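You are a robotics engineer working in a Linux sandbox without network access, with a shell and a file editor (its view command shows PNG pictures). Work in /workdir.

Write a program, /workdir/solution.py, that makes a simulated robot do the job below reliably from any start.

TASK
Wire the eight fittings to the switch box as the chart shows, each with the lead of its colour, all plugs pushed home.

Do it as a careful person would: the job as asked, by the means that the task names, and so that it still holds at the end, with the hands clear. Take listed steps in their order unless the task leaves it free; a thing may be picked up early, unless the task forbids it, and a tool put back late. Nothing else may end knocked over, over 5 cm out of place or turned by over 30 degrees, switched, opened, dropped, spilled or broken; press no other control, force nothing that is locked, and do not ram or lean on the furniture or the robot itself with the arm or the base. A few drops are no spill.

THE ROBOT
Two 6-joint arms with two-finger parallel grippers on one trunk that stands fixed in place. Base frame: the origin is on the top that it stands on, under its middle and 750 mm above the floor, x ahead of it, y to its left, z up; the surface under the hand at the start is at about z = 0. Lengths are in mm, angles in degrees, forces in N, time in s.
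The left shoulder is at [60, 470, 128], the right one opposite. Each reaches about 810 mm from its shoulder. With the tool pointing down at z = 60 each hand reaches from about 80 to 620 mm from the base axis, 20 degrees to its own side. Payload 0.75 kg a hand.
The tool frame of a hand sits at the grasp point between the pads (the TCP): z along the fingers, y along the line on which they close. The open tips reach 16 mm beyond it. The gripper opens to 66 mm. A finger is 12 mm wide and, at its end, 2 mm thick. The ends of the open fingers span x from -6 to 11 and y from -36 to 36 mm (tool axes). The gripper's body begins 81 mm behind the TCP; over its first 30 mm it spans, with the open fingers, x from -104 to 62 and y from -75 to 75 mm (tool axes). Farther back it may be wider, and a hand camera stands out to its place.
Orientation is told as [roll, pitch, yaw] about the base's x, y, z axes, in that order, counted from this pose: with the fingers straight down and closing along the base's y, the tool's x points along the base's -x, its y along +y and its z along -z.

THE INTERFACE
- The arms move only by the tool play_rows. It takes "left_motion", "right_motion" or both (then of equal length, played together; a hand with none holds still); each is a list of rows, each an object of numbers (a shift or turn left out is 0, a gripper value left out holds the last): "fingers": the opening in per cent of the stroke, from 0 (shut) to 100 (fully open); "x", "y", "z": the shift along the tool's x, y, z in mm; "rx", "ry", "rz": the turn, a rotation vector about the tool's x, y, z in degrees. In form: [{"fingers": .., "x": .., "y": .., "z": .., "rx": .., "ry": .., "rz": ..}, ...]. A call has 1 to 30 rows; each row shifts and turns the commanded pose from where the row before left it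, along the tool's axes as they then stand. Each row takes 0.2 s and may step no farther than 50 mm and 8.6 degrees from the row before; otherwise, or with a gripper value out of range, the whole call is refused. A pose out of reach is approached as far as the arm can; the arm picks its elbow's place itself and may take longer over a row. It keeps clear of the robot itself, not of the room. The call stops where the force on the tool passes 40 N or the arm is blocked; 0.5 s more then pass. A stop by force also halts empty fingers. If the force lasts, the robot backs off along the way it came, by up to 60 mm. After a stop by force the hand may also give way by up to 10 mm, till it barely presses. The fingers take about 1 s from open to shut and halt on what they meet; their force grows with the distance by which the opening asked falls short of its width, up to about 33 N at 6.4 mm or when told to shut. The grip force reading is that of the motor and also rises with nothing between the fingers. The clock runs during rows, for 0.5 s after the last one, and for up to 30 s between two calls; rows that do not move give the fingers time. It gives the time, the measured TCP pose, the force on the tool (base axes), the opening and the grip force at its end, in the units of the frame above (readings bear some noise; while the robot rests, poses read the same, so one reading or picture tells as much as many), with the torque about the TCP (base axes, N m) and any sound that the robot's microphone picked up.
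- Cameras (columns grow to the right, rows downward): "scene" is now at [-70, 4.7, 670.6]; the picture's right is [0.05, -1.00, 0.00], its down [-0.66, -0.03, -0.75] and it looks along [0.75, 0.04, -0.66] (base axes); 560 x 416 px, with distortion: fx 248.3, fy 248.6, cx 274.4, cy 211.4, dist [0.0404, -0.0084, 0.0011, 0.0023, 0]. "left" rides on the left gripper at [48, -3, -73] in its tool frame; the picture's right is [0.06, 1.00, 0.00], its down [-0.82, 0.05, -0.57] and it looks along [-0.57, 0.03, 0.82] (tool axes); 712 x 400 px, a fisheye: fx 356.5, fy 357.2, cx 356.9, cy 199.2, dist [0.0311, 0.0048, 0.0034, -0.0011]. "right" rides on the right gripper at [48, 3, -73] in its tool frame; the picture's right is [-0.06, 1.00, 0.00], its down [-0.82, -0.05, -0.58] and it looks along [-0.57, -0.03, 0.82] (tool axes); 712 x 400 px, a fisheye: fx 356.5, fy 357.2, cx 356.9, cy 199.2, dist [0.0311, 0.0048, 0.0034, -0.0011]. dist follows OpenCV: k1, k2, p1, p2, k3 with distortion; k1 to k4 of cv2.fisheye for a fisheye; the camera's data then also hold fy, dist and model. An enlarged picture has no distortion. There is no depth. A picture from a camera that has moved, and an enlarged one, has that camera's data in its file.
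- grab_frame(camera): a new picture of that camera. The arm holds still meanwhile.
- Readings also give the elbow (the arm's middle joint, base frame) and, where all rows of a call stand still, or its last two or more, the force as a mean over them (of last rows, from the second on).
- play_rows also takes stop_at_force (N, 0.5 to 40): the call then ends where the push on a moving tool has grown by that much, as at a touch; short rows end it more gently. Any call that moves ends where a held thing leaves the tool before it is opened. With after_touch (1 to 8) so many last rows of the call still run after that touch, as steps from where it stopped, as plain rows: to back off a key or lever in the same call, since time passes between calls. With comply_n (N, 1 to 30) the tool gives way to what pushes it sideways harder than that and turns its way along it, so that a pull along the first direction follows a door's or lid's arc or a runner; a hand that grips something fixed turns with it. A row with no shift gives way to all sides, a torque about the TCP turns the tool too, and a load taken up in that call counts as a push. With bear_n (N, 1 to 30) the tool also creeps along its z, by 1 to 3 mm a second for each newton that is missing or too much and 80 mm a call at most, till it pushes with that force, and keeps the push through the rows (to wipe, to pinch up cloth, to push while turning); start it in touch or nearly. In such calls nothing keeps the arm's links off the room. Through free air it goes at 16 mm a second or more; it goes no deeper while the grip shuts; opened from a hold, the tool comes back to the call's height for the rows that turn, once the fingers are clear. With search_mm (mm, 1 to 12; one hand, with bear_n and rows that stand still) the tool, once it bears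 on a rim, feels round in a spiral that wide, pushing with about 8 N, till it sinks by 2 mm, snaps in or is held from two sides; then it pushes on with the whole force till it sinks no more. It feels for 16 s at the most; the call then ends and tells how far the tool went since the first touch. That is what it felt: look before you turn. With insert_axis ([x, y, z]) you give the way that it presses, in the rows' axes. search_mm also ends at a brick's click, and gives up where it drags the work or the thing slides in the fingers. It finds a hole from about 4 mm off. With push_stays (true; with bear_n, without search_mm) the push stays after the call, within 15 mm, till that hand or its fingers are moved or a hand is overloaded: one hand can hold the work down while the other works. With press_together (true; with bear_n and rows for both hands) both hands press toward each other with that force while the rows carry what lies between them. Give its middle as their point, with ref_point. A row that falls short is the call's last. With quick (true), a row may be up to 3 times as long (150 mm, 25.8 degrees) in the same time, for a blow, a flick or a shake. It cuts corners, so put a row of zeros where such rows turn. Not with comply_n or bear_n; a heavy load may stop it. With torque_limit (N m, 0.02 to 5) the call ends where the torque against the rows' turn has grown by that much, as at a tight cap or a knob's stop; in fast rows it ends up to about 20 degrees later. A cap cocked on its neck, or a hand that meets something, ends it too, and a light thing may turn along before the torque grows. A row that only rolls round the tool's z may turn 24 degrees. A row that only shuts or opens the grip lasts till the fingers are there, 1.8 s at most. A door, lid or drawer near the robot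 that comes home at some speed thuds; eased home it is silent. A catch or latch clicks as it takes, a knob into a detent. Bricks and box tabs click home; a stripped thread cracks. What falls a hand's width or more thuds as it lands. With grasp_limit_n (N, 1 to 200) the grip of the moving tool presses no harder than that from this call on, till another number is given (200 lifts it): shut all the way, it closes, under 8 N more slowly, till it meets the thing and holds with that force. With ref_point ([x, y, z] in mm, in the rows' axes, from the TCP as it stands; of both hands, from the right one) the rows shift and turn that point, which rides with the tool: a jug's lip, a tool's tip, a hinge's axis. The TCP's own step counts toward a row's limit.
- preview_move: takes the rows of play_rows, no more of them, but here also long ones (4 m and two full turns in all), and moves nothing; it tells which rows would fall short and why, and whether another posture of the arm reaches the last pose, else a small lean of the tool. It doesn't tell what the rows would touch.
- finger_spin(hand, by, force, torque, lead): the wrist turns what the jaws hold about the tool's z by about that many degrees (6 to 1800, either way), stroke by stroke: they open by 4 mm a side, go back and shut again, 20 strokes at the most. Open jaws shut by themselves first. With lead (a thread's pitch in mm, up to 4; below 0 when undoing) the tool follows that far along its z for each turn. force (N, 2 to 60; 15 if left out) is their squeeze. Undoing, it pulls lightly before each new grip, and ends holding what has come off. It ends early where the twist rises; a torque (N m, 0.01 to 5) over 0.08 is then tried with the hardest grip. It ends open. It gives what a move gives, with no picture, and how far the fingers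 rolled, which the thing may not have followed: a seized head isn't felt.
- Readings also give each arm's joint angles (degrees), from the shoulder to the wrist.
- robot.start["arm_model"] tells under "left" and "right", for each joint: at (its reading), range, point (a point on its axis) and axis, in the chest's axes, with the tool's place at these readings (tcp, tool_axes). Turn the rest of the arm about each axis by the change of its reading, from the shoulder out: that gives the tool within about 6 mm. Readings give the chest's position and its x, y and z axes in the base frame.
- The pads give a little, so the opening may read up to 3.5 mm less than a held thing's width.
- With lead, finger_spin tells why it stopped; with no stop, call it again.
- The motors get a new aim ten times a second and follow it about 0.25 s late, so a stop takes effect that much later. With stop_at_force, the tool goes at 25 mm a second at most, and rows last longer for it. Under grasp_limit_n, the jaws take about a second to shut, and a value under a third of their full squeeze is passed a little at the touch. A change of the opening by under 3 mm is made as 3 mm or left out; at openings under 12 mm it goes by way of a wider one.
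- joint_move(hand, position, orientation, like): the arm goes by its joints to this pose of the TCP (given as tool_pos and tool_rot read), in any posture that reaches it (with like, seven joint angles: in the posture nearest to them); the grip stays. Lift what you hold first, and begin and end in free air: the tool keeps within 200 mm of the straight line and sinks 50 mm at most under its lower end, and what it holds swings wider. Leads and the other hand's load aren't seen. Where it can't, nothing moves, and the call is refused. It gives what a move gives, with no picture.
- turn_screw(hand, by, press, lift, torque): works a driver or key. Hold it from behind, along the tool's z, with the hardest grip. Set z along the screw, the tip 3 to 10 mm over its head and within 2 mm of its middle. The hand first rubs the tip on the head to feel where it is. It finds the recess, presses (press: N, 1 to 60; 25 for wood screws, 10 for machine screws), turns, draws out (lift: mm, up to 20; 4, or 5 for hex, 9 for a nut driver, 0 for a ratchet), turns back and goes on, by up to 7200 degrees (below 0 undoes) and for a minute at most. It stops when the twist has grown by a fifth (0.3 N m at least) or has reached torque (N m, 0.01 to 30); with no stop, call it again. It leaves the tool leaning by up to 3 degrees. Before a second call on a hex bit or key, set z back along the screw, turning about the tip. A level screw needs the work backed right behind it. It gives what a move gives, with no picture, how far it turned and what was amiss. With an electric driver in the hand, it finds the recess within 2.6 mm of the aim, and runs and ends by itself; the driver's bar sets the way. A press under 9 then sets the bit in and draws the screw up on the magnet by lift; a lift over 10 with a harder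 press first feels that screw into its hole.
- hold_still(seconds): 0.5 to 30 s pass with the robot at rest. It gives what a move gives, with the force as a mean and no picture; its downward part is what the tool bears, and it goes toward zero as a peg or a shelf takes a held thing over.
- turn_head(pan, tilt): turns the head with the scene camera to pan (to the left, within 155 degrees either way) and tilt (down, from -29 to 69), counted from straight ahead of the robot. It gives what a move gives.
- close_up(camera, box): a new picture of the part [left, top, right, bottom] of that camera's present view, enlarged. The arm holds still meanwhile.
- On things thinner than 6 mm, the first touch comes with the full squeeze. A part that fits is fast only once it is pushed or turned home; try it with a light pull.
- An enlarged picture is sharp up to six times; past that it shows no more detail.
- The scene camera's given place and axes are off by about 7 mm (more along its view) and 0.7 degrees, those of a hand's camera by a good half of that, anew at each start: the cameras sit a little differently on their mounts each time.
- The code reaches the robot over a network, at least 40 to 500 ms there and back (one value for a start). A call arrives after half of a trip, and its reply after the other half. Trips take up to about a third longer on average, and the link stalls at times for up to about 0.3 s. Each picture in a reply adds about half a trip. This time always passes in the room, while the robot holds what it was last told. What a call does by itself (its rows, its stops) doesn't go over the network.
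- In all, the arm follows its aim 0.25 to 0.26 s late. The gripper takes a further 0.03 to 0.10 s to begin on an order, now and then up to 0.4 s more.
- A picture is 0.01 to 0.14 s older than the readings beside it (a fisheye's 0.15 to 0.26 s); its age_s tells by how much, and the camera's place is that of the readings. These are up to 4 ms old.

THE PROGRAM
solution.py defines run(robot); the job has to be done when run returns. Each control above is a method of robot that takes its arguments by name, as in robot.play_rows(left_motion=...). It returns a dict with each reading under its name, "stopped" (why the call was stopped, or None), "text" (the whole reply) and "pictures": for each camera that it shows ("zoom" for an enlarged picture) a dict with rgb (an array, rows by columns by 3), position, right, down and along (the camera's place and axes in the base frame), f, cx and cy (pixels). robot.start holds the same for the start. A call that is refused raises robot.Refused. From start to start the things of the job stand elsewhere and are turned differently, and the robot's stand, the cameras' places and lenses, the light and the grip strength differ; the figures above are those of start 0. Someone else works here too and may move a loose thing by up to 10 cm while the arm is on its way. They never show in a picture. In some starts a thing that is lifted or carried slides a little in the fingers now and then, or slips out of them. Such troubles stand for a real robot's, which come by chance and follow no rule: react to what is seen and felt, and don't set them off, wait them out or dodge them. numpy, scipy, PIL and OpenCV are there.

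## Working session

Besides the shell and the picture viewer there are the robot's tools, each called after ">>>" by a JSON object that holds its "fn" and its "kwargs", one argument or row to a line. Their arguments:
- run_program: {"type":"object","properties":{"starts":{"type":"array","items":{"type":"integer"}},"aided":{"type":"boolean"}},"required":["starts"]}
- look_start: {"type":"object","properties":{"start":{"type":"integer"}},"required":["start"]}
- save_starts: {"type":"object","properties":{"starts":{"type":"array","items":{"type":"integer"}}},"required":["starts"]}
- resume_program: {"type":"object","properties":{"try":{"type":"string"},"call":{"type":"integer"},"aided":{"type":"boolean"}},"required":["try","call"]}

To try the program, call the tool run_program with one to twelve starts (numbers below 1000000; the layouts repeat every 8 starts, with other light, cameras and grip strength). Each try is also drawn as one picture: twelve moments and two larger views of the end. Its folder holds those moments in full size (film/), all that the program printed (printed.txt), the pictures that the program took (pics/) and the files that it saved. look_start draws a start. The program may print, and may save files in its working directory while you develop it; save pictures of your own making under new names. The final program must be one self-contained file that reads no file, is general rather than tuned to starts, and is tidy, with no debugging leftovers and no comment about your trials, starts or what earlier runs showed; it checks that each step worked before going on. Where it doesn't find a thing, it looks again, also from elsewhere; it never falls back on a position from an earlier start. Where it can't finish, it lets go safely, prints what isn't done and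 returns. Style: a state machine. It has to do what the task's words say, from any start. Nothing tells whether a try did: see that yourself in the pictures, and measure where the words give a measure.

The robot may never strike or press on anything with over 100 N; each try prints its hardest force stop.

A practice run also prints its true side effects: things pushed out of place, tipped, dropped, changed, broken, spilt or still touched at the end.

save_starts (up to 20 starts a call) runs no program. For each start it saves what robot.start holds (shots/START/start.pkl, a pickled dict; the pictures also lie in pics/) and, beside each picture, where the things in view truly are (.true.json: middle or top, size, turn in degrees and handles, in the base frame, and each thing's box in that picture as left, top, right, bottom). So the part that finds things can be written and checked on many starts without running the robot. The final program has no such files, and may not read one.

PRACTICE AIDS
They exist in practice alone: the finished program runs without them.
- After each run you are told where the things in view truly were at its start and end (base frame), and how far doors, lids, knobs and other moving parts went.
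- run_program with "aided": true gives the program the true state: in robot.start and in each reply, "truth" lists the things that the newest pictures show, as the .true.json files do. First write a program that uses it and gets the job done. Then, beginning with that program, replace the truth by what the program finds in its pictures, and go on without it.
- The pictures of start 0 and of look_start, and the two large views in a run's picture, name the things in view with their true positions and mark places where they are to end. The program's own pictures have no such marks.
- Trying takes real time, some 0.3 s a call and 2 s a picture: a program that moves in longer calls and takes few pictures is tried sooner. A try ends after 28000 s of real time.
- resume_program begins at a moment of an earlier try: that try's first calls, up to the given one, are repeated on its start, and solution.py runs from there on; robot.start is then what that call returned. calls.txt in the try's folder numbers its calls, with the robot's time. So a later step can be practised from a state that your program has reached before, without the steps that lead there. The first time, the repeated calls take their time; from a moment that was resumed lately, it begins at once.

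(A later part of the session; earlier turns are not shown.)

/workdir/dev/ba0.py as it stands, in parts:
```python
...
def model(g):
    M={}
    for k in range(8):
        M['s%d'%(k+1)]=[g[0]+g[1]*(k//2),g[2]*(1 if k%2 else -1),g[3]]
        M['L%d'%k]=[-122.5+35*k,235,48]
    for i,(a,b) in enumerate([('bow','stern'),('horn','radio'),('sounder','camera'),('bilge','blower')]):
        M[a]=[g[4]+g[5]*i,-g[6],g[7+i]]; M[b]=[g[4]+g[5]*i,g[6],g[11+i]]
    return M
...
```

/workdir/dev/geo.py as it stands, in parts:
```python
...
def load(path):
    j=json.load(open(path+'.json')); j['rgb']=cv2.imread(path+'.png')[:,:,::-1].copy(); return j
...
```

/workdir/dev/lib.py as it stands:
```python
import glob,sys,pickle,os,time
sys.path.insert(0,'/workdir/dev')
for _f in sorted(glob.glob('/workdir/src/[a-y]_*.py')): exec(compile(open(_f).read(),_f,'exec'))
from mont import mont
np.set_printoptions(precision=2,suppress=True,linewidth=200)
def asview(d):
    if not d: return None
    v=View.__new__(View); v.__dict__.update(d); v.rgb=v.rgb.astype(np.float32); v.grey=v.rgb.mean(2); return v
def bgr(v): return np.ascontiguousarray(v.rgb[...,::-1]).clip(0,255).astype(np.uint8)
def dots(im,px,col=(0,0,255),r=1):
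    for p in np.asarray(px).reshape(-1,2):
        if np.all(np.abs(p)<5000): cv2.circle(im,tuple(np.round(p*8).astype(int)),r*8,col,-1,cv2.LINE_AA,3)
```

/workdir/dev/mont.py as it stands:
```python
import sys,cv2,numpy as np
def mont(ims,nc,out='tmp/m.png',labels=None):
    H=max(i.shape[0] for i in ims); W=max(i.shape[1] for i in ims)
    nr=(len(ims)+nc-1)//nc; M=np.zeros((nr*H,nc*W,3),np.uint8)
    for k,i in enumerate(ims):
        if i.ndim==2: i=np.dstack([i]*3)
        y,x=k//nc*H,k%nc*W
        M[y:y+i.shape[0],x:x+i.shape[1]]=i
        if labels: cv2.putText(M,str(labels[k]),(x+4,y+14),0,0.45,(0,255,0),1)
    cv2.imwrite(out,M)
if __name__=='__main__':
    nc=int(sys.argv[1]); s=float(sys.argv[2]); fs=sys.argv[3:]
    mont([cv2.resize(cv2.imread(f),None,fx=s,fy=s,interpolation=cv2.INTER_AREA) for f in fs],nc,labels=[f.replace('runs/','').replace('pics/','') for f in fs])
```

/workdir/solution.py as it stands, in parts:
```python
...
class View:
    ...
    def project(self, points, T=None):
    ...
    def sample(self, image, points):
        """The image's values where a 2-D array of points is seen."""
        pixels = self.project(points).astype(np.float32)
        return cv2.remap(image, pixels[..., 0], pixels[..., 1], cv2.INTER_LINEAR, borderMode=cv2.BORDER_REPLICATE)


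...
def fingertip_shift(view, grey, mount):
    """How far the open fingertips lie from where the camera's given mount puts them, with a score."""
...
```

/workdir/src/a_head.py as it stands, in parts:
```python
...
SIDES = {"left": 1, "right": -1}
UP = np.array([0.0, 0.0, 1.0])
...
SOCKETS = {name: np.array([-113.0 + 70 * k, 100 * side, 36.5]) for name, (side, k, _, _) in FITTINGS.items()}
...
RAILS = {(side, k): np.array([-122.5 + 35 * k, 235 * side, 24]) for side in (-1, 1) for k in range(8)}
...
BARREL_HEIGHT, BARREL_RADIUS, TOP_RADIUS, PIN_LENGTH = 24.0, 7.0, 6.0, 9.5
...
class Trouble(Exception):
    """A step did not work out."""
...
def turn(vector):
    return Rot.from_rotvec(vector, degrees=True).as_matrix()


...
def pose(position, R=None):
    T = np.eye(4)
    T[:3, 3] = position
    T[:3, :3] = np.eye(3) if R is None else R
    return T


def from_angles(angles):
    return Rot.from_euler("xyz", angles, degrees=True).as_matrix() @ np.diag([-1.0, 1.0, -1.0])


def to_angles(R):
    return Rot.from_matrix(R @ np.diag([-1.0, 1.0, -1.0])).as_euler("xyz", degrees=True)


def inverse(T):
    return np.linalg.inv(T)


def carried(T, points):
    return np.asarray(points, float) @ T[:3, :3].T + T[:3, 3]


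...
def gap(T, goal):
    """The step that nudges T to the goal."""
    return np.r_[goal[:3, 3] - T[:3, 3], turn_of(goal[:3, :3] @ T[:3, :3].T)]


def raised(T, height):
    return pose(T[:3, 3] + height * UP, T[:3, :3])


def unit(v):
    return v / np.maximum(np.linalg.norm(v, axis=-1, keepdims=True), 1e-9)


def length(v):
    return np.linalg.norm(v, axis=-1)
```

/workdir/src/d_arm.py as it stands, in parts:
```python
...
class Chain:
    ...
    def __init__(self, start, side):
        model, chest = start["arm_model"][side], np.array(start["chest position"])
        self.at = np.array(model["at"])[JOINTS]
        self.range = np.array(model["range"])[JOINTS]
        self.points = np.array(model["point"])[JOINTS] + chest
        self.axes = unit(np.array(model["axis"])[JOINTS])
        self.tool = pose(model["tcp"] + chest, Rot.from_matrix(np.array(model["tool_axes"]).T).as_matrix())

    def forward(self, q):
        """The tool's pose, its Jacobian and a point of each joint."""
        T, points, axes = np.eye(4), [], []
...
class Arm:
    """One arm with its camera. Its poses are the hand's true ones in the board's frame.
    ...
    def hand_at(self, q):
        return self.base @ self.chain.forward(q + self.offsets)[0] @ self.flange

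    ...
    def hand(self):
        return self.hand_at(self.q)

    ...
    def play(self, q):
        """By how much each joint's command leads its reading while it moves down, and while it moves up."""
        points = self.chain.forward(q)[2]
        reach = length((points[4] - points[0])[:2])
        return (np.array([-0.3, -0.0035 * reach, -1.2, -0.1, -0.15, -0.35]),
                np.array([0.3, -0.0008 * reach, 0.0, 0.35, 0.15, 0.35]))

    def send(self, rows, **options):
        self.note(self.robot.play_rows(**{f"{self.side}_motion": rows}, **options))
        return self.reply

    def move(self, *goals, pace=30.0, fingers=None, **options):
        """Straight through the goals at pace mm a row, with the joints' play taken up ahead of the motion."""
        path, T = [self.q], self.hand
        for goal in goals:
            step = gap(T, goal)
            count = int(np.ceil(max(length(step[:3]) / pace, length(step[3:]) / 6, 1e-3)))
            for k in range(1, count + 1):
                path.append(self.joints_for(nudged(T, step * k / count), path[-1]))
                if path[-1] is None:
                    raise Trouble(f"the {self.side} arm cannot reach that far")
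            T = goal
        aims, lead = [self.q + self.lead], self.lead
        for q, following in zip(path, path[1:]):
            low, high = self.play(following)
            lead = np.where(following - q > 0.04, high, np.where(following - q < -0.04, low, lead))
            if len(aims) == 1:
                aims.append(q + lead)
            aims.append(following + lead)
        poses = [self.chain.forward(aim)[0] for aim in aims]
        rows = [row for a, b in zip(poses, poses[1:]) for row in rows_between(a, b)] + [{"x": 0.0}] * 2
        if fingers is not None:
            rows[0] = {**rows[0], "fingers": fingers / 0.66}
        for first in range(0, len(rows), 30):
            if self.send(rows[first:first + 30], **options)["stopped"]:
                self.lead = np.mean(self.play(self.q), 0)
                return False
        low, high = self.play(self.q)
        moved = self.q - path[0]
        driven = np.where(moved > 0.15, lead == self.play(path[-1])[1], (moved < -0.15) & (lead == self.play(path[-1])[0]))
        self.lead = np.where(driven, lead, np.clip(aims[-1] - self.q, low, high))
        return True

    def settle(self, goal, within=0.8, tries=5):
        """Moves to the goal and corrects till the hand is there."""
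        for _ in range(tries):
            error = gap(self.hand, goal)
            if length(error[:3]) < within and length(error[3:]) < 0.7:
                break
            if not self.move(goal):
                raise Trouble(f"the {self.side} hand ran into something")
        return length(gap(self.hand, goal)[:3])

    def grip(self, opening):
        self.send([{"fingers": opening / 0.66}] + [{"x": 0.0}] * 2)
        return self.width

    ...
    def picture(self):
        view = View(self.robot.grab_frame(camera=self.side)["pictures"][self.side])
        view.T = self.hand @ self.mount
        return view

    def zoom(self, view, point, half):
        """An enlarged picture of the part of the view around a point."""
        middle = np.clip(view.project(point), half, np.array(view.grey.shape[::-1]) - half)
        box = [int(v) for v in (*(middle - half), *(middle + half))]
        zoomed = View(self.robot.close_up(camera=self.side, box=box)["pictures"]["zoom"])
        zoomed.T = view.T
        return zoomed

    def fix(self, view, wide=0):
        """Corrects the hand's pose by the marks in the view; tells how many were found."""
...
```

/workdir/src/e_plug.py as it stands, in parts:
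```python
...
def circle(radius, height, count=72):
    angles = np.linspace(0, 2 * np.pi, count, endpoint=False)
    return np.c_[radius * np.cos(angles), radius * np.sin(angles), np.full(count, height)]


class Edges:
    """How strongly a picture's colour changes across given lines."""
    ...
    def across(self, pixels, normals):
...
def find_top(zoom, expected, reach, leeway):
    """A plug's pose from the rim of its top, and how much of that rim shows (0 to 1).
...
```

View /workdir/tmp/m.png

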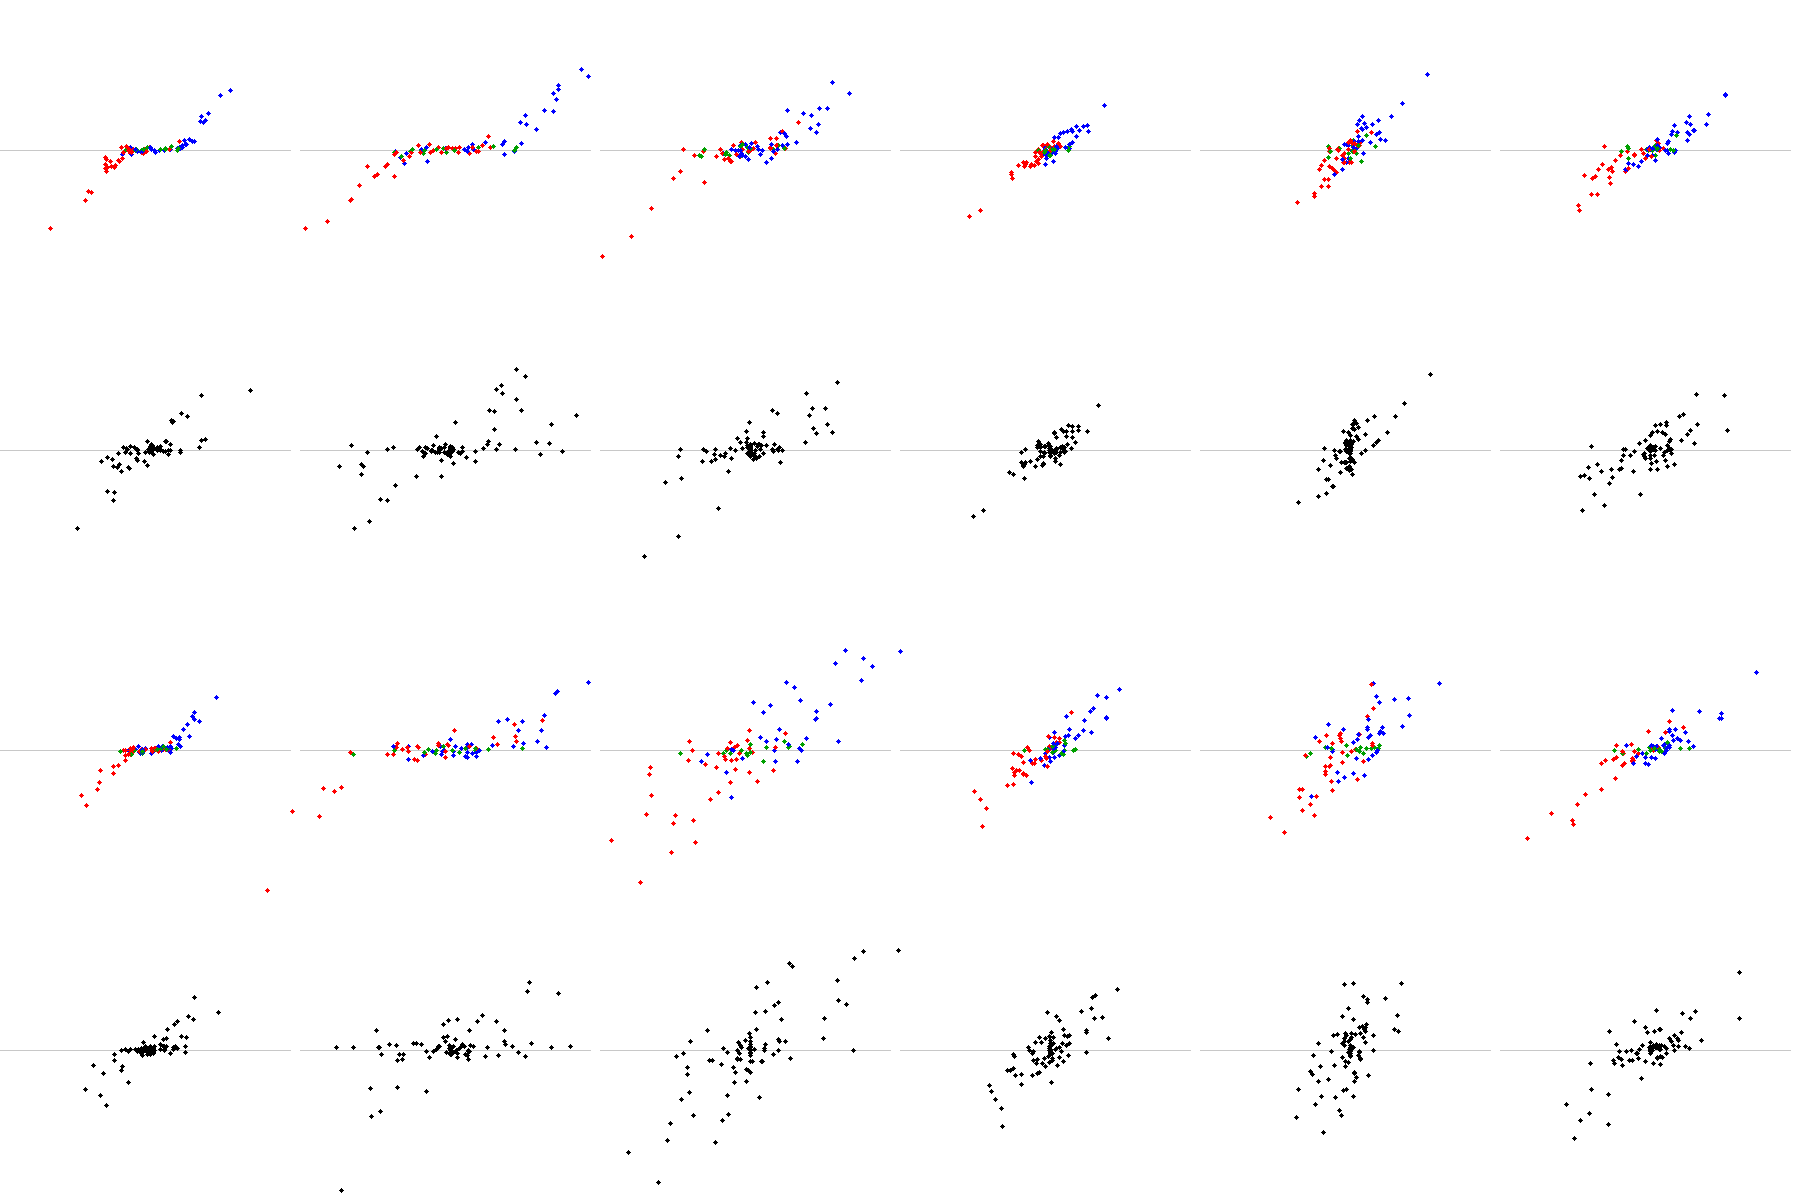

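```bash
cd /workdir; python3 - <<'E'
p='src/d_arm.py'; s=open(p).read()
a=s.index("    def settle("); b=s.index("    def grip(")
s=s[:a]+'''    def go(self, *goals, **options):
        if not self.move(*goals, **options):
            raise Trouble(f"the {self.side} hand was stopped on its way")

    def trim(self, point, place, within):
        """Brings a point that rides with the hand over a place, by the wrist alone, which has little play."""
        for _ in range(5):
            error = (place - carried(self.hand, point))[:2]
            if length(error) < within:
                break
            effect = [(carried(self.hand_at(self.q + step), point) - carried(self.hand, point))[:2] for step in np.eye(6)[3:5]]
            step = np.zeros(6)
            step[3:5] = np.clip(np.linalg.lstsq(np.array(effect).T, 0.8 * error, rcond=None)[0], -1.5, 1.5)
            if not self.follow([self.q, self.q + step]):
                break
        return length((place - carried(self.hand, point))[:2])

    def reaches(self, T):
        """By how much (mm) the arm is short of being stretched when the hand has the pose."""
        flange = inverse(self.base) @ T @ inverse(self.flange)
        return self.chain.stretch - length(carried(flange, self.chain.wrist) - self.chain.points[1])

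'''+s[b:]
s=s.replace('''            T = goal
        aims, lead''','''            T = goal
        return self.follow(path, fingers, **options)

    def follow(self, path, fingers=None, **options):
        """Along a path of joint angles, taking up the joints' play ahead of the motion; False if stopped."""
        aims, lead''').replace('''"""Straight through the goals at pace mm a row, with the joints' play taken up ahead of the motion."""''','''"""Straight through the goals at pace mm a row; False if stopped."""''')
s=s.replace('''        self.tool = pose(model["tcp"] + chest, Rot.from_matrix(np.array(model["tool_axes"]).T).as_matrix())
''','''        self.tool = pose(model["tcp"] + chest, Rot.from_matrix(np.array(model["tool_axes"]).T).as_matrix())
        self.wrist = carried(inverse(self.tool), self.points[4])
        self.stretch = length(self.points[2] - self.points[1]) + length(self.points[4] - self.points[2])
''')
s=s.replace('''[-0.3, -0.0035 * reach, -1.2, -0.1, -0.15, -0.35]''','''[-0.3, -0.0038 * reach, -1.1, -0.05, -0.05, -0.3]''').replace('''[0.3, -0.0008 * reach, 0.0, 0.35, 0.15, 0.35]''','''[0.3, -0.0008 * reach, -0.1, 0.2, 0.05, 0.3]''')
s=s.replace('''            lead = np.where(following - q > 0.04, high, np.where(following - q < -0.04, low, lead))
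''','''            share = np.clip(np.abs(following - q) / 0.2, 0, 1)
            lead = lead + share * (np.where(following > q, high, low) - lead)
''')
s=s.replace('''        moved = self.q - path[0]
        driven = np.where(moved > 0.15, lead == self.play(path[-1])[1], (moved < -0.15) & (lead == self.play(path[-1])[0]))
        self.lead = np.where(driven, lead, np.clip(aims[-1] - self.q, low, high))
''','''        driven = np.abs(self.q - path[0]) > 0.2
        self.lead = np.clip(np.where(driven, lead, aims[-1] - self.q), low, high)
''')
s=s.replace('''+ [{"x": 0.0}] * 2
        if fingers''','''+ [{"x": 0.0}] * 2
        if fingers''')
open(p,'w').write(s)
E
cat >> src/e_plug.py <<'E'

def tint(rgb):
    """A colour without its brightness."""
    logs = np.log(np.asarray(rgb) + 12)
    return logs - logs.mean(-1, keepdims=True)


def top_colour(view, plug):
    points = carried(plug, np.stack([circle(radius, BARREL_HEIGHT, 12) for radius in (1.5, 3, 4.5)]))
    return np.median(view.sample(view.rgb, points), (0, 1))


def turned_to_boot(zoom, plug):
    """The plug's pose turned about its axis to where its cable is seen to leave it."""
    angles = np.arange(0, 360, 3.0)
    out = np.r_[np.linspace(9, 18, 10), np.linspace(22, 28, 4)]
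    radius = np.where(out < 20, 3.4, 1.9)
    axis = np.stack([np.cos(np.radians(angles))[:, None] * out, np.sin(np.radians(angles))[:, None] * out,
                     np.full((len(angles), len(out)), BOOT_HEIGHT)], -1)
    points = carried(plug, axis)
    pixels = zoom.project(points)
    normals = unit(pixels[:, -1:] - pixels[:, :1])[..., ::-1] * [1, -1]
    scale = zoom.f[0] / length(points - zoom.T[:3, 3])
    edges = Edges(zoom, 0.25 * scale.mean())
    sides = [edges.across(pixels + side * normals * (radius * scale)[..., None], normals) for side in (-1, 1)]
    alike = np.exp(-length(tint(zoom.sample(zoom.rgb, points)) - tint(top_colour(zoom, plug))) / 0.3)
    scores = (alike * (0.3 + np.sqrt(sides[0] * sides[1]))).mean(1)
    return plug @ pose(np.zeros(3), turn(angles[scores.argmax()] * UP)), scores

E
sed -i 's/^BARREL_HEIGHT, BARREL_RADIUS, TOP_RADIUS, PIN_LENGTH = .*/BARREL_HEIGHT, BARREL_RADIUS, TOP_RADIUS, PIN_LENGTH, BOOT_HEIGHT = 24.0, 7.0, 6.0, 9.5, 12.0/' src/a_head.py
cat > dev/x3.py <<'E'

import pickle
np.set_printoptions(precision=1,suppress=True,linewidth=200)
G=np.array([3.0,0,7.5]); GRIP_H=15.0
def wrap(a): return (np.asarray(a)+180)%360-180
def heading(v): return np.degrees(np.arctan2(v[1],v[0]))
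def upright(place,az): return pose(place,turn(az*UP))
def hold(tilt,skew):
    R=from_angles([0,-tilt,180+skew]); return pose(GRIP_H*UP-R@G,R)
LOG=[]
def look(a,tag,wide=0):
    h=a.hand; v=a.picture(); n=a.fix(v,wide)
    print(' ',tag,'marks',n,'corr',gap(h,a.hand),'t',a.reply['time'])
    LOG.append([tag,a.hand,a.mount,v,None,None]); return v
def top(a,v,P,reach,leeway,half=60):
    z=a.zoom(v,carried(P,14*UP),half); T,s=find_top(z,P,reach,leeway); LOG[-1][4:]=z,T
    print('    top %.2f'%s,T[:3,3],np.degrees(T[:2,2]),'off',gap(P,T)); return T,s,z
def st(a,tag):
    r=a.reply; print(' ',tag,a.hand[:3,3],to_angles(a.hand[:3,:3]),'F',r[a.side+'_wrist_force'],'w',a.width,r[a.side+'_finger_force'],[l[:90] for l in r['text'].split('\n') if not l.startswith(('left','right','chest','head','time'))])
def setup(robot,side,centre):
    a=Arm(robot,side); s=SIDES[side]; a.base=pose([-centre[0],-centre[1],0]); greys=[]
    for p,o,w in [([-60,130*s,190],[0,0,-45*s],50),([0,130*s,150],[0,-10,-70*s],30),([-60,200*s,140],[0,0,-90*s],0),([30,100*s,130],[0,-25,-50*s],0),([0,330*s,140],[0,0,-70*s],0)]:
        a.move(pose(p,from_angles(o))); v=look(a,'survey',w); greys.append(v.grey)
    t,sc=fingertip_shift(v,np.max(greys,0),a.mount); print('tips',t,sc)
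    a.mount=pose(-t)@a.mount; a.flange=a.flange@pose(t)
    return a
def view_pose(a,point,az,dist=150):
    for tilt in range(0,60,5):
        R=from_angles([0,-tilt,az]); ray=R@unit(np.array([-0.36,0,0.93]))
        T=pose(point-ray*dist-R@a.mount[:3,3],R)
        if a.reaches(T)>15: return T
def plan(a,P,dst,want):
    best=None
    for tilt in range(0,56,5):
        for skew in [*range(-40,41,10),*range(140,221,10)]:
            H=hold(tilt,skew); g=P@H; r1=a.reaches(raised(g,50))
            if r1<5: continue
            az1=heading(g[:3,:3]@[0,1,0])-90; nat=heading(g[:3,3]-carried(a.base,a.chain.points[1]))
            if abs(wrap(az1-nat))>130: continue
            for dev in range(-60,61,10):
                Q=upright(dst,want+dev); t=Q@H; r2=a.reaches(raised(t,38))
                if r2<5 or abs(wrap(want+dev+180+skew-nat))>130: continue
                cost=(tilt/20)**2+(wrap(2*skew)/2/30)**2+(abs(wrap(skew))>90)+(dev/25)**2+sum(max(0,25-r)**2/100 for r in(r1,r2))
                if best is None or cost<best[0]: best=cost,tilt,skew,dev,H,Q,r1,r2
    print('  plan',best[:4],best[6:]); return best[4:6]
def overview(a):
    s=SIDES[a.side]; a.go(raised(a.hand,30),pose([-10,215*s,235],from_angles([0,20,-90*s])),fingers=66); look(a,'overview')
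def transfer(a,src,dst,want):
    s=SIDES[a.side]; print(src,dst)
    P=upright(RAILS[src],90*s)
    a.go(view_pose(a,P[:3,3]+20*UP,-80*s),fingers=50); v=look(a,'find')
    P,sc,z=top(a,v,P,7,[4,4,1.5,6,6],90)
    if sc<0.7: raise Trouble('no plug')
    P,_=turned_to_boot(z,P); LOG[-1][5]=P; print('    boot',heading(P[:3,0]))
    H,Q=plan(a,P,SOCKETS[dst],want); g=P@H; mid=carried(P,GRIP_H*UP)
    a.go(raised(g,45),raised(g,24),fingers=28); print('    trim',a.trim(G,mid,1.2))
    a.go(g,pace=8); print('    at',gap(a.hand,g),'trim',a.trim(G,mid,1.0))
    a.grip(0); st(a,'shut')
    a.go(raised(a.hand,16),pace=5); v=look(a,'pulled'); T,sc,z=top(a,v,a.hand@inverse(H),6,[3,0.7,2,2,8]); held=inverse(a.hand)@T
    t=Q@inverse(held)
    a.go(raised(a.hand,36),raised(t,40),pace=20); st(a,'carried'); v=look(a,'over'); T,sc,z=top(a,v,a.hand@held,6,[3,0.7,2,2,8]); held=inverse(a.hand)@T
    t=Q@inverse(held); tip=carried(held,-PIN_LENGTH*UP)
    a.go(raised(t,PIN_LENGTH+4),pace=8); print('    at',carried(a.hand,tip)-Q[:3,3]); v=look(a,'above'); T,sc,z=top(a,v,a.hand@held,4,[2,0.7,1,2,4]); held=inverse(a.hand)@T;  tip=carried(held,-PIN_LENGTH*UP)
    print('    trim',a.trim(tip,Q[:3,3],0.6),carried(a.hand,tip)-Q[:3,3])
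    ax=(-UP@a.hand[:3,:3]).tolist(); t0=a.reply['time']
    a.send([{'x':0}]*10,bear_n=16,search_mm=3,insert_axis=ax); st(a,'search'); print('    took',a.reply['time']-t0); snap='snap' in a.reply['text']
    v=look(a,'in'); T,sc,z=top(a,v,a.hand@held,6,[3,0.7,2,2,8])
    if not snap:
        a.send([{'x':0}]*10,bear_n=24,insert_axis=ax); st(a,'push')
    a.lead=np.mean(a.play(a.q),0)
    a.grip(26); a.go(raised(a.hand,45),pace=10)
def run(robot):
    o=Arm(robot,'right'); o.move(pose([340,-330,280],from_angles([0,0,0])))
    try:
      for side,jobs in (('left',[(2,'STERN LIGHT',115),(5,'BLOWER',115),(1,'CAMERA',115),(6,'RADIO',60),(7,'8',100),(0,'2',100),(4,'4',100),(3,'6',100)]),('right',[(1,'HORN',-115),(6,'SOUNDER',-115),(3,'BILGE PUMP',-115),(4,'BOW LIGHT',-60),(5,'7',-110),(2,'3',-100),(7,'1',-100),(0,'5',-100)])):
        a=setup(robot,side,(460,25)); s=SIDES[side]
        for k,dst,want in jobs:
            try: transfer(a,(s,k),dst,want)
            except Trouble as e: print('TROUBLE',e); a.grip(40); a.move(raised(a.hand,50))
            overview(a)
        a.move(pose([-100,350*s,280],from_angles([0,0,-45*s])))
    finally:
        sm=lambda v:v and {**v.__dict__,'rgb':v.rgb.astype(np.uint8),'grey':0}
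        pickle.dump([(t,h,m,sm(v),sm(z),T) for t,h,m,v,z,T in LOG],open('log.pkl','wb'))
E
cat src/[a-e]_*.py dev/x3.py > solution.py; python3 -c "import solution"
```

```text
(no output)
```

>>> {"fn": "run_program", "kwargs": {
  "starts": [4]
}}

```text
start 4: the program crashed; ended at 464 s after 260 calls; force stops 2, the hardest at 40 N; side effects: none; picture: runs/016_start4/film.png
truly, at the start (base frame, mm): grey lead middle [495.0, -306.0, 21.0]; grey plug middle [512.0, -217.0, 31.0], turned -90.0 degrees; grey plug middle [478.0, -217.0, 31.0], turned -90.0 degrees; orange lead middle [355.0, -306.0, 21.0]; orange plug middle [372.0, -217.0, 31.0], turned -90.0 degrees; orange plug middle [338.0, -217.0, 31.0], turned -90.0 degrees; purple lead middle [565.0, -306.0, 21.0]; purple plug middle [582.0, -217.0, 31.0], turned -90.0 degrees; purple plug middle [548.0, -217.0, 31.0], turned -90.0 degrees; brown lead middle [425.0, -306.0, 21.0]; brown plug middle [442.0, -217.0, 31.0], turned -90.0 degrees; brown plug middle [408.0, -217.0, 31.0], turned -90.0 degrees; white lead middle [425.0, 356.0, 21.0]; white plug middle [443.0, 267.0, 31.0], turned 90.0 degrees; white plug middle [407.0, 267.0, 31.0], turned 90.0 degrees; red lead middle [565.0, 356.0, 21.0]
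truly, at the end (base frame, mm): grey lead middle [495.0, -306.0, 21.0]; grey plug middle [513.0, -216.0, 31.0], turned -90.0 degrees; grey plug middle [478.0, -217.0, 31.0], turned -90.0 degrees; orange lead middle [431.0, -191.0, 40.0]; orange plug middle [415.0, -81.0, 44.0], turned -113.0 degrees; orange plug middle [339.0, -210.0, 35.0], turned -21.0 degrees; purple lead middle [467.0, -197.0, 42.0]; purple plug middle [579.0, -210.0, 34.0], turned -161.0 degrees; purple plug middle [484.0, -80.0, 44.0], turned -122.0 degrees; brown lead middle [425.0, -305.0, 21.0]; brown plug middle [443.0, -216.0, 31.0], turned -89.0 degrees; brown plug middle [408.0, -216.0, 31.0], turned -90.0 degrees; white lead middle [350.0, 233.0, 26.0]; white plug middle [462.0, 214.0, 22.0], turned 168.0 degrees; white plug middle [345.0, 131.0, 43.0], turned 114.0 degrees; red lead middle [516.0, 178.0, 47.0]
.   0.1 -0.1] t 411.4
(-1, 6) SOUNDER
  find marks 9 corr [ 0.4 -0.2 -0.1 -0.  -0.1 -0. ] t 414.4
    top 1.00 [  87.3 -234.2   25. ] [-0.5 -0.6] off [-0.2  0.8  1.   0.6 -0.5  0. ]
    boot -89.99763057628692
  plan (np.float64(0.25), 10, 0, 0) (np.float64(40.89994178533652), np.float64(25.786134839647502))
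    trim 0.9463570550159789
    at [-3.2  0.3 -3.9 -0.3  0.5  0.1] trim 0.5491859732258771
  shut [  87.6 -232.8   48.6] [ -0.4 -11.1  90. ] F [-1.7, -0.2, 0.8] w 12.5 33.0 ['stops so far: 1, the hardest at 40 N']
  pulled marks 0 corr [0. 0. 0. 0. 0. 0.] t 429.2
    top 1.00 [  89.2 -233.8   41.9] [-1.  -0.5] off [-0.  -0.6 -1.3 -0.8 -0.5 -0. ]
  carried [ 27.  -96.9  99.8] [  0.3 -10.8  65.2] F [-1.2, -1.7, -0.3] w 12.5 32.9 ['stops so far: 1, the hardest at 40 N']
  over marks 14 corr [-0.   0.2  0.   0.  -0.  -0. ] t 433.5
    top 0.98 [ 26.1 -98.3  75.5] [-0.3 -0.2] off [ 0.   0.1 -0.1  0.2  0.   0. ]
    at [-1.7 -1.2  4.7]
  above marks 10 corr [ 0.2  0.1  0.2  0.  -0.  -0. ] t 436.5
    top 0.98 [  25.3 -100.9   50.9] [ 0.6 -0.2] off [-0.2  0.2  0.1  0.5  0.4 -0. ]
    trim 0.13159634745348495 [-0.1  0.   4.4]
  search [ 27.9 -97.7  64.1] [ -0.1 -11.6  65.1] F [-4.5, -4.7, 9.9] w 12.5 32.9 ['the right tool went since the first touch: [0.1, 0.3, -3.0]', 'stops so far: 1, the hardest at 40 N']
    took 17.899999999999977
  in marks 8 corr [-0.1 -0.1  0.  -0.   0.  -0. ] t 456.9
    top 0.98 [ 26.7 -99.7  40.5] [0.6 1. ] off [-0.2 -0.7  0.6 -2.2  1.   0. ]
  push [ 28.5 -96.3  59.4] [ -0.2 -12.5  64.8] F [-9.4, -7.9, 24.3] w 12.6 33.0 ['heard: snap', 'stops so far: 1, the hardest at 40 N']
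Traceback (most recent call last):
  File "solution.py", line 734, in run
    overview(a)
    ~~~~~~~~^^^
  File "solution.py", line 701, in overview
    s=SIDES[a.side]; a.go(raised(a.hand,30),pose([-10,215*s,235],from_angles([0,20,-90*s])),fingers=66); look(a,'overview')
                     ~~~~^^^^^^^^^^^^^^^^^^^^^^^^^^^^^^^^^^^^^^^^^^^^^^^^^^^^^^^^^^^^^^^^^^^^^^^^^^^^^^
  File "solution.py", line 458, in go
    if not self.move(*goals, **options):
           ~~~~~~~~~^^^^^^^^^^^^^^^^^^^
  File "solution.py", line 430, in move
    raise Trouble(f"the {self.side} arm cannot reach that far")
<run_path>.Trouble: the right arm cannot reach that far
```

```bash
cd /workdir; grep -vE "marks|plan" runs/016_start4/printed.txt | cut -c1-190 | sed 's/np.float64//g' | head -150; cat > dev/show.py <<'E'
exec(open('/workdir/dev/lib.py').read())
log=pickle.load(open(sys.argv[1]+'/log.pkl','rb')); tags=sys.argv[2].split(','); kind=sys.argv[3]; sc=float(sys.argv[4]); nc=int(sys.argv[5]); ims=[];labs=[]
for i,(tag,hand,mount,v,z,T) in enumerate(log):
    if tag in tags or str(i) in tags:
        w=asview(z if kind=='z' else v)
        if w is None: continue
        im=bgr(w)
        if T is not None:
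            dots(im,w.project(carried(T,circle(6,24,24))),r=2 if kind=='z' else 1); dots(im,w.project(carried(T,[[d,0,12] for d in range(8,30,2)])),(0,255,0),2 if kind=='z' else 1)
        ims.append(cv2.resize(im,None,fx=sc,fy=sc,interpolation=cv2.INTER_AREA)); labs.append('%d %s'%(i,tag))
mont(ims,nc,labels=labs)
E
python3 dev/show.py runs/016_start4 overview v 1 2
```

```text
tips [-7.2 -0.8  3.1] 0.9752749800682068
(1, 2) STERN LIGHT
    top 1.00 [-52.1 234.4  25.1] [-0.4  1.3] off [ 0.4 -0.6  1.1 -1.3 -0.4  0. ]
    boot 89.99532095141973
    trim 0.9321581825335091
    at [ 1.2 -1.1  0.6  0.1  0.2  0.3] trim 0.587201079540222
  shut [-53.3 231.7  45.5] [  0.7  -1.5 -90.4] F [-0.7, 1.8, 1.0] w 12.5 32.8 []
    top 0.97 [-50.7 233.8  41.6] [-0.4  0.4] off [0.2 1.  1.6 1.3 0.7 0. ]
  carried [-112.    95.8   97.6] [  0.7  -1.3 -64.8] F [-1.1, 2.9, -1.0] w 12.5 33.1 []
    top 0.94 [-113.    99.1   76.7] [ 0.1 -0.2] off [-0.1  0.2  0.   0.3  0.  -0. ]
    at [-1.   0.4  3.7]
    top 0.90 [-114.3  100.4   49.7] [ 0.4 -0.3] off [-0.2  0.1  0.1  0.1  0.3  0. ]
    trim 0.43305810859137583 [0.4 0.1 2.3]
  search [-112.1   96.2   57.2] [  0.6  -1.6 -65.6] F [-0.5, -1.0, 2.9] w 12.5 32.6 ['the left tool went since the first touch: [0.1, -0.1, -7.4]', 'heard: snap', 'stopped in row 10 (left ha
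    took 4.0
    top 0.90 [-113.   100.    36.5] [ 0.  -0.3] off [ 0.1  0.1  0.1  0.2 -0.3 -0. ]
(1, 5) BLOWER
    top 0.99 [ 52.7 233.9  24.9] [0.3 1.9] off [ 0.2 -1.1  0.9 -1.9  0.3  0. ]
    boot 90.00458214601223
    trim 0.4503127675860138
    at [-0.7 -0.7 -0.1 -0.1  0.2 -0.2] trim 0.7776710535080888
  shut [ 53.  233.1  45.7] [ -0.5 -17.1 -89.4] F [0.9, 0.2, -0.1] w 12.5 33.6 []
    top 0.99 [ 55.3 235.1  43.8] [0.3 0.4] off [ 0.3  1.9  1.8  1.7  0.3 -0. ]
  carried [95.7 96.  96.6] [  0.  -16.5 -65.2] F [-3.5, 2.2, -0.5] w 12.5 33.1 []
    top 0.99 [94.9 99.  75.6] [ 0.4 -0.2] off [-0.1  0.2  0.1  0.2  0.1 -0. ]
    at [-0.6 -1.   3.2]
    top 1.00 [96.4 98.7 49.1] [0.1 0.2] off [ 0.1 -0.2 -0.1 -0.2 -0.   0. ]
    trim 0.5124757015204349 [-0.3  0.4 -0.4]
  search [97.4 98.5 61.4] [  0.8 -18.1 -64.3] F [1.5, -2.1, 5.7] w 12.5 33.3 ['the left tool went since the first touch: [-0.3, 0.3, -2.8]']
    took 17.700000000000003
    top 0.99 [ 96.7 100.2  40.6] [-0.4  1.6] off [-0.3  0.   0.4 -0.5  0.5 -0. ]
  push [97.5 97.5 56.7] [  0.9 -18.2 -65. ] F [-10.6, 5.7, 24.2] w 12.5 33.0 ['heard: snap']
(1, 1) CAMERA
    top 1.00 [-87.3 235.1  25.4] [ 0.1 -0.6] off [0.2 0.1 1.4 0.6 0.1 0. ]
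    boot 89.99963711216598
    trim 0.7897974809790678
    at [-0.2 -0.5  0.1 -0.   0.  -0.1] trim 0.526549107139148
  shut [-87.1 232.1  47.5] [  0.1   0.5 -89.9] F [1.2, 1.1, 5.8] w 12.5 33.1 ['stops so far: 1, the hardest at 40 N']
    top 1.00 [-86.5 234.4  41.3] [-0.  -0.2] off [ 0.3 -0.6 -0.4 -0.4  0.1  0. ]
  carried [27.6 96.5 97.4] [ -0.1   0.6 -65.3] F [-3.7, 3.9, -1.2] w 12.5 32.7 ['stops so far: 1, the hardest at 40 N']
    top 0.98 [27.  99.6 75.1] [0. 0.] off [ 0.1 -0.1 -0.1 -0.2 -0.3  0. ]
    at [-1.7  0.7  2.3]
    top 0.97 [ 25.2 100.8  48.7] [ 0.2 -0.4] off [-0.1  0.2  0.2  0.3  0.  -0. ]
    trim 0.9978177407073113 [-0.5  0.9 -0.8]
  search [28.  96.7 63.3] [  0.4  -0.  -65.1] F [1.2, 0.2, 7.7] w 12.5 33.6 ['the left tool went since the first touch: [0.6, -1.2, -4.4]', 'stops so far: 1, the hardest at 40 N']
    took 17.599999999999994
    top 0.95 [27.2 99.8 40.7] [ 1.1 -2.5] off [-0.4  0.6  0.2  2.6  1.7  0. ]
  push [28.3 96.7 59. ] [  0.6  -0.4 -64.7] F [-8.7, 7.1, 25.1] w 12.5 32.7 ['heard: snap', 'stops so far: 1, the hardest at 40 N']
(1, 6) RADIO
    top 1.00 [ 87.4 235.3  25.1] [ 0.2 -0.5] off [-0.1  0.3  1.1  0.5  0.2  0. ]
    boot 89.99898286456225
    trim 0.4900444857888788
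    at [ 2.   1.8 -2.8  0.1 -0.1  0.2] trim 0.767810296072437
  shut [ 86.9 232.9  47.7] [  0.    0.8 -90.1] F [-1.2, -0.5, 1.1] w 12.5 33.0 ['stops so far: 1, the hardest at 40 N']
    top 0.99 [ 89.3 233.9  44.1] [-0.9  3.3] off [ 0.4 -2.  -0.6 -4.  -0.2 -0. ]
  carried [-44.6  98.5  99.4] [  -0.3    3.8 -119.9] F [-0.7, 0.6, -0.5] w 12.5 33.2 ['stops so far: 1, the hardest at 40 N']
    top 1.00 [-42.6 100.5  76.3] [0.2 0.2] off [ 0.  -0.   0.1 -0.1  0.1  0. ]
    at [0.5 1.9 3.4]
    top 1.00 [-42.4 101.9  49.2] [-0.  -0.3] off [ 0.  -0.1 -0.1 -0.  -0.1 -0. ]
    trim 1.9165970079388797 [ 0.4 -1.9 -0.3]
  search [-44.5  97.   59.1] [  -0.6    4.  -119.8] F [1.0, -1.7, -2.0] w 12.6 33.3 ['the left tool went since the first touch: [-0.1, 0.3, -9.5]', 'heard: snap', 'stops so far: 1, the harde
    took 3.3999999999999773
    top 0.64 [-42.2 106.5  44.4] [ 5.1 -8.6] off [ 0.8  7.4  8.1  8.7  4.9 -0. ]
(1, 7) 8
    top 1.00 [122.9 233.5  24.8] [-0.2 -0.7] off [ 0.4 -1.5  0.8  0.7 -0.2  0. ]
    boot 147.0011494983781
    trim 1.010927305824085
    at [-0.5  1.7 -2.1 -0.   0.1  0.4] trim 0.6046410902415164
  shut [122.1 233.6  47.7] [  1.3 -24.6 -24.3] F [-1.7, -0.8, 3.5] w 12.6 32.9 ['stops so far: 1, the hardest at 40 N']
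    top 0.97 [124.8 234.7  40.3] [-1.9 -1.2] off [ 0.8  0.2 -1.  -0.2 -1.6 -0. ]
  carried [ 89.3  26.2 102. ] [ -0.5 -23.8 -59.8] F [-4.5, 3.4, -1.8] w 12.6 32.8 ['stops so far: 1, the hardest at 40 N']
    top 0.98 [90.5 27.2 78.9] [0.1 0.1] off [-0.2  0.3  0.1  0.1  0.3 -0. ]
    at [0.3 1.6 3. ]
    top 1.00 [90.5 27.4 48.5] [0.4 0.1] off [ 0.1 -0.2 -0.1 -0.1 -0.   0. ]
    trim 0.29289389848168057 [ 0.3 -0.  -1.7]
  search [90.7 25.  65.6] [ -0.2 -23.7 -59.5] F [-2.0, 1.3, -1.8] w 12.6 33.0 ['the left tool went since the first touch: [0.7, -1.2, -1.6]', 'stops so far: 1, the hardest at 40 N', 'stopped
    took 14.099999999999966
    top 0.98 [90.6 25.5 41.9] [ 2.8 -3.3] off [-0.6  0.7  0.4  3.4  2.8 -0. ]
  push [97.1 14.5 60.3] [  0.2 -27.5 -59.4] F [-2.3, -1.5, 13.5] w 12.6 33.3 ['stops so far: 1, the hardest at 40 N']
(1, 0) 2
    top 1.00 [-122.9  233.2   24.5] [-0.9  0.6] off [-0.4 -1.8  0.5 -0.6 -0.9  0. ]
    boot 21.004702291457438
    trim 1.1704143509301315
    at [-2.3  0.9 -2.7  0.1  0.2 -0.4] trim 0.9398466198708523
  shut [-127.4  232.8   47.5] [   0.6    0.2 -158.3] F [1.5, 0.1, 2.6] w 12.5 33.0 ['stops so far: 1, the hardest at 40 N']
    top 0.94 [-122.2  230.8   42.6] [-0.4  0.6] off [ 0.3 -0.1 -1.   0.5  0.3  0. ]
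  carried [-90.3  24.   96.9] [  0.7   0.6 -80.2] F [-1.5, 3.4, -0.5] w 12.5 33.1 ['stops so far: 1, the hardest at 40 N']
    top 0.97 [-90.5  28.1  73.7] [ 0.  -0.7] off [-0.   0.2  0.1  0.1  0.   0. ]
    at [-1.  -0.8  2. ]
    top 0.97 [-90.9  25.   47.8] [ 0. -0.] off [-0.  -0.  -0.1 -0.  -0.1 -0. ]
    trim 0.3946550791931182 [0.2 0.3 0.1]
  search [-89.9  22.2  59.6] [  0.7   0.5 -80.1] F [1.4, 0.0, 3.2] w 12.5 32.7 ['the left tool went since the first touch: [0.1, -0.3, -8.1]', 'heard: snap', 'stops so far: 1, the hardest at
    took 5.399999999999977
    top 0.96 [-90.   25.9  36.5] [-0.3  0.2] off [ 0.1 -0.1  0.2 -0.7 -0.3 -0. ]
(1, 4) 4
    top 0.38 [ 14.6 247.3  34.6] [  3.2 -21.5] off [-2.9 12.3 10.6 22.1  3.3  0. ]
TROUBLE no plug
(1, 3) 6
    top 0.47 [-19.2 243.5  28.5] [  4.1 -15.4] off [-1.7  8.5  4.5 15.6  4.2  0. ]
TROUBLE no plug
tips [ 3.1  0.6 -1.6] 0.9870520234107971
(-1, 1) HORN
    top 0.99 [ -88.4 -234.1   24.9] [ 0.9 -1.6] off [-0.9  0.9  0.9  1.6  0.9  0. ]
    boot -90.01248545516754
    trim 0.7088662519181415
    at [-0.5  0.1  0.3  0.1 -0.  -0. ] trim 0.5291877284154949
  shut [ -88.1 -231.9   46.3] [ 0.9 -1.5 90. ] F [1.1, -0.4, 4.0] w 12.5 33.2 ['stops so far: 1, the hardest at 40 N']
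    top 0.97 [ -88.6 -234.2   40.9] [-0.1 -0.2] off [ 0.1 -0.9  0.4 -1.6 -0.9 -0. ]
  carried [-42.4 -97.5  98. ] [ 0.8 -1.5 64.9] F [-2.8, -2.7, -1.3] w 12.5 33.4 ['stops so far: 1, the hardest at 40 N']
    top 0.95 [ -44.2 -100.9   76.1] [0.1 0. ] off [-0.1 -0.   0.   0.1  0.1 -0. ]
    at [-0.   0.4  3.9]
    top 0.95 [-43.1 -99.7  49.8] [0.3 0.1] off [-0.1  0.  -0.1  0.1  0.2 -0. ]
    trim 0.3359043747326125 [-0.2  0.3  3.8]
  search [-41.4 -97.2  62.1] [ 0.8 -1.1 65.6] F [-2.2, -4.1, 9.7] w 12.5 32.9 ['the right tool went since the first touch: [0.2, 0.2, -2.8]', 'stops so far: 1, the hardest at 40 N']
    took 18.69999999999999
    top 0.95 [ -43.3 -100.2   40.5] [ 0.6 -0. ] off [-0.1  0.   0.4  0.4  0.2 -0. ]
  push [-41.  -96.3  57.5] [ 0.5 -2.2 65.5] F [-7.9, -9.4, 24.4] w 12.5 32.6 ['heard: snap', 'stops so far: 1, the hardest at 40 N']
(-1, 6) SOUNDER
    top 1.00 [  87.3 -234.2   25. ] [-0.5 -0.6] off [-0.2  0.8  1.   0.6 -0.5  0. ]
    boot -89.99763057628692
    trim 0.9463570550159789
    at [-3.2  0.3 -3.9 -0.3  0.5  0.1] trim 0.5491859732258771
  shut [  87.6 -232.8   48.6] [ -0.4 -11.1  90. ] F [-1.7, -0.2, 0.8] w 12.5 33.0 ['stops so far: 1, the hardest at 40 N']
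    top 1.00 [  89.2 -233.8   41.9] [-1.  -0.5] off [-0.  -0.6 -1.3 -0.8 -0.5 -0. ]
  carried [ 27.  -96.9  99.8] [  0.3 -10.8  65.2] F [-1.2, -1.7, -0.3] w 12.5 32.9 ['stops so far: 1, the hardest at 40 N']
    top 0.98 [ 26.1 -98.3  75.5] [-0.3 -0.2] off [ 0.   0.1 -0.1  0.2  0.   0. ]
    at [-1.7 -1.2  4.7]
    top 0.98 [  25.3 -100.9   50.9] [ 0.6 -0.2] off [-0.2  0.2  0.1  0.5  0.4 -0. ]
    trim 0.13159634745348495 [-0.1  0.   4.4]
  search [ 27.9 -97.7  64.1] [ -0.1 -11.6  65.1] F [-4.5, -4.7, 9.9] w 12.5 32.9 ['the right tool went since the first touch: [0.1, 0.3, -3.0]', 'stops so far: 1, the hardest at 40 N']
    took 17.899999999999977
    top 0.98 [ 26.7 -99.7  40.5] [0.6 1. ] off [-0.2 -0.7  0.6 -2.2  1.   0. ]
  push [ 28.5 -96.3  59.4] [ -0.2 -12.5  64.8] F [-9.4, -7.9, 24.3] w 12.6 33.0 ['heard: snap', 'stops so far: 1, the hardest at 40 N']
Traceback (most recent call last):
  File "solution.py", line 734, in run
    overview(a)
    ~~~~~~~~^^^
  File "solution.py", line 701, in overview
    s=SIDES[a.side]; a.go(raised(a.hand,30),pose([-10,215*s,235],from_angles([0,20,-90*s])),fingers=66); look(a,'overview')
                     ~~~~^^^^^^^^^^^^^^^^^^^^^^^^^^^^^^^^^^^^^^^^^^^^^^^^^^^^^^^^^^^^^^^^^^^^^^^^^^^^^^
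  File "solution.py", line 458, in go
    if not self.move(*goals, **options):
           ~~~~~~~~~^^^^^^^^^^^^^^^^^^^
  File "solution.py", line 430, in move
    raise Trouble(f"the {self.side} arm cannot reach that far")
<run_path>.Trouble: the right arm cannot reach that far
```

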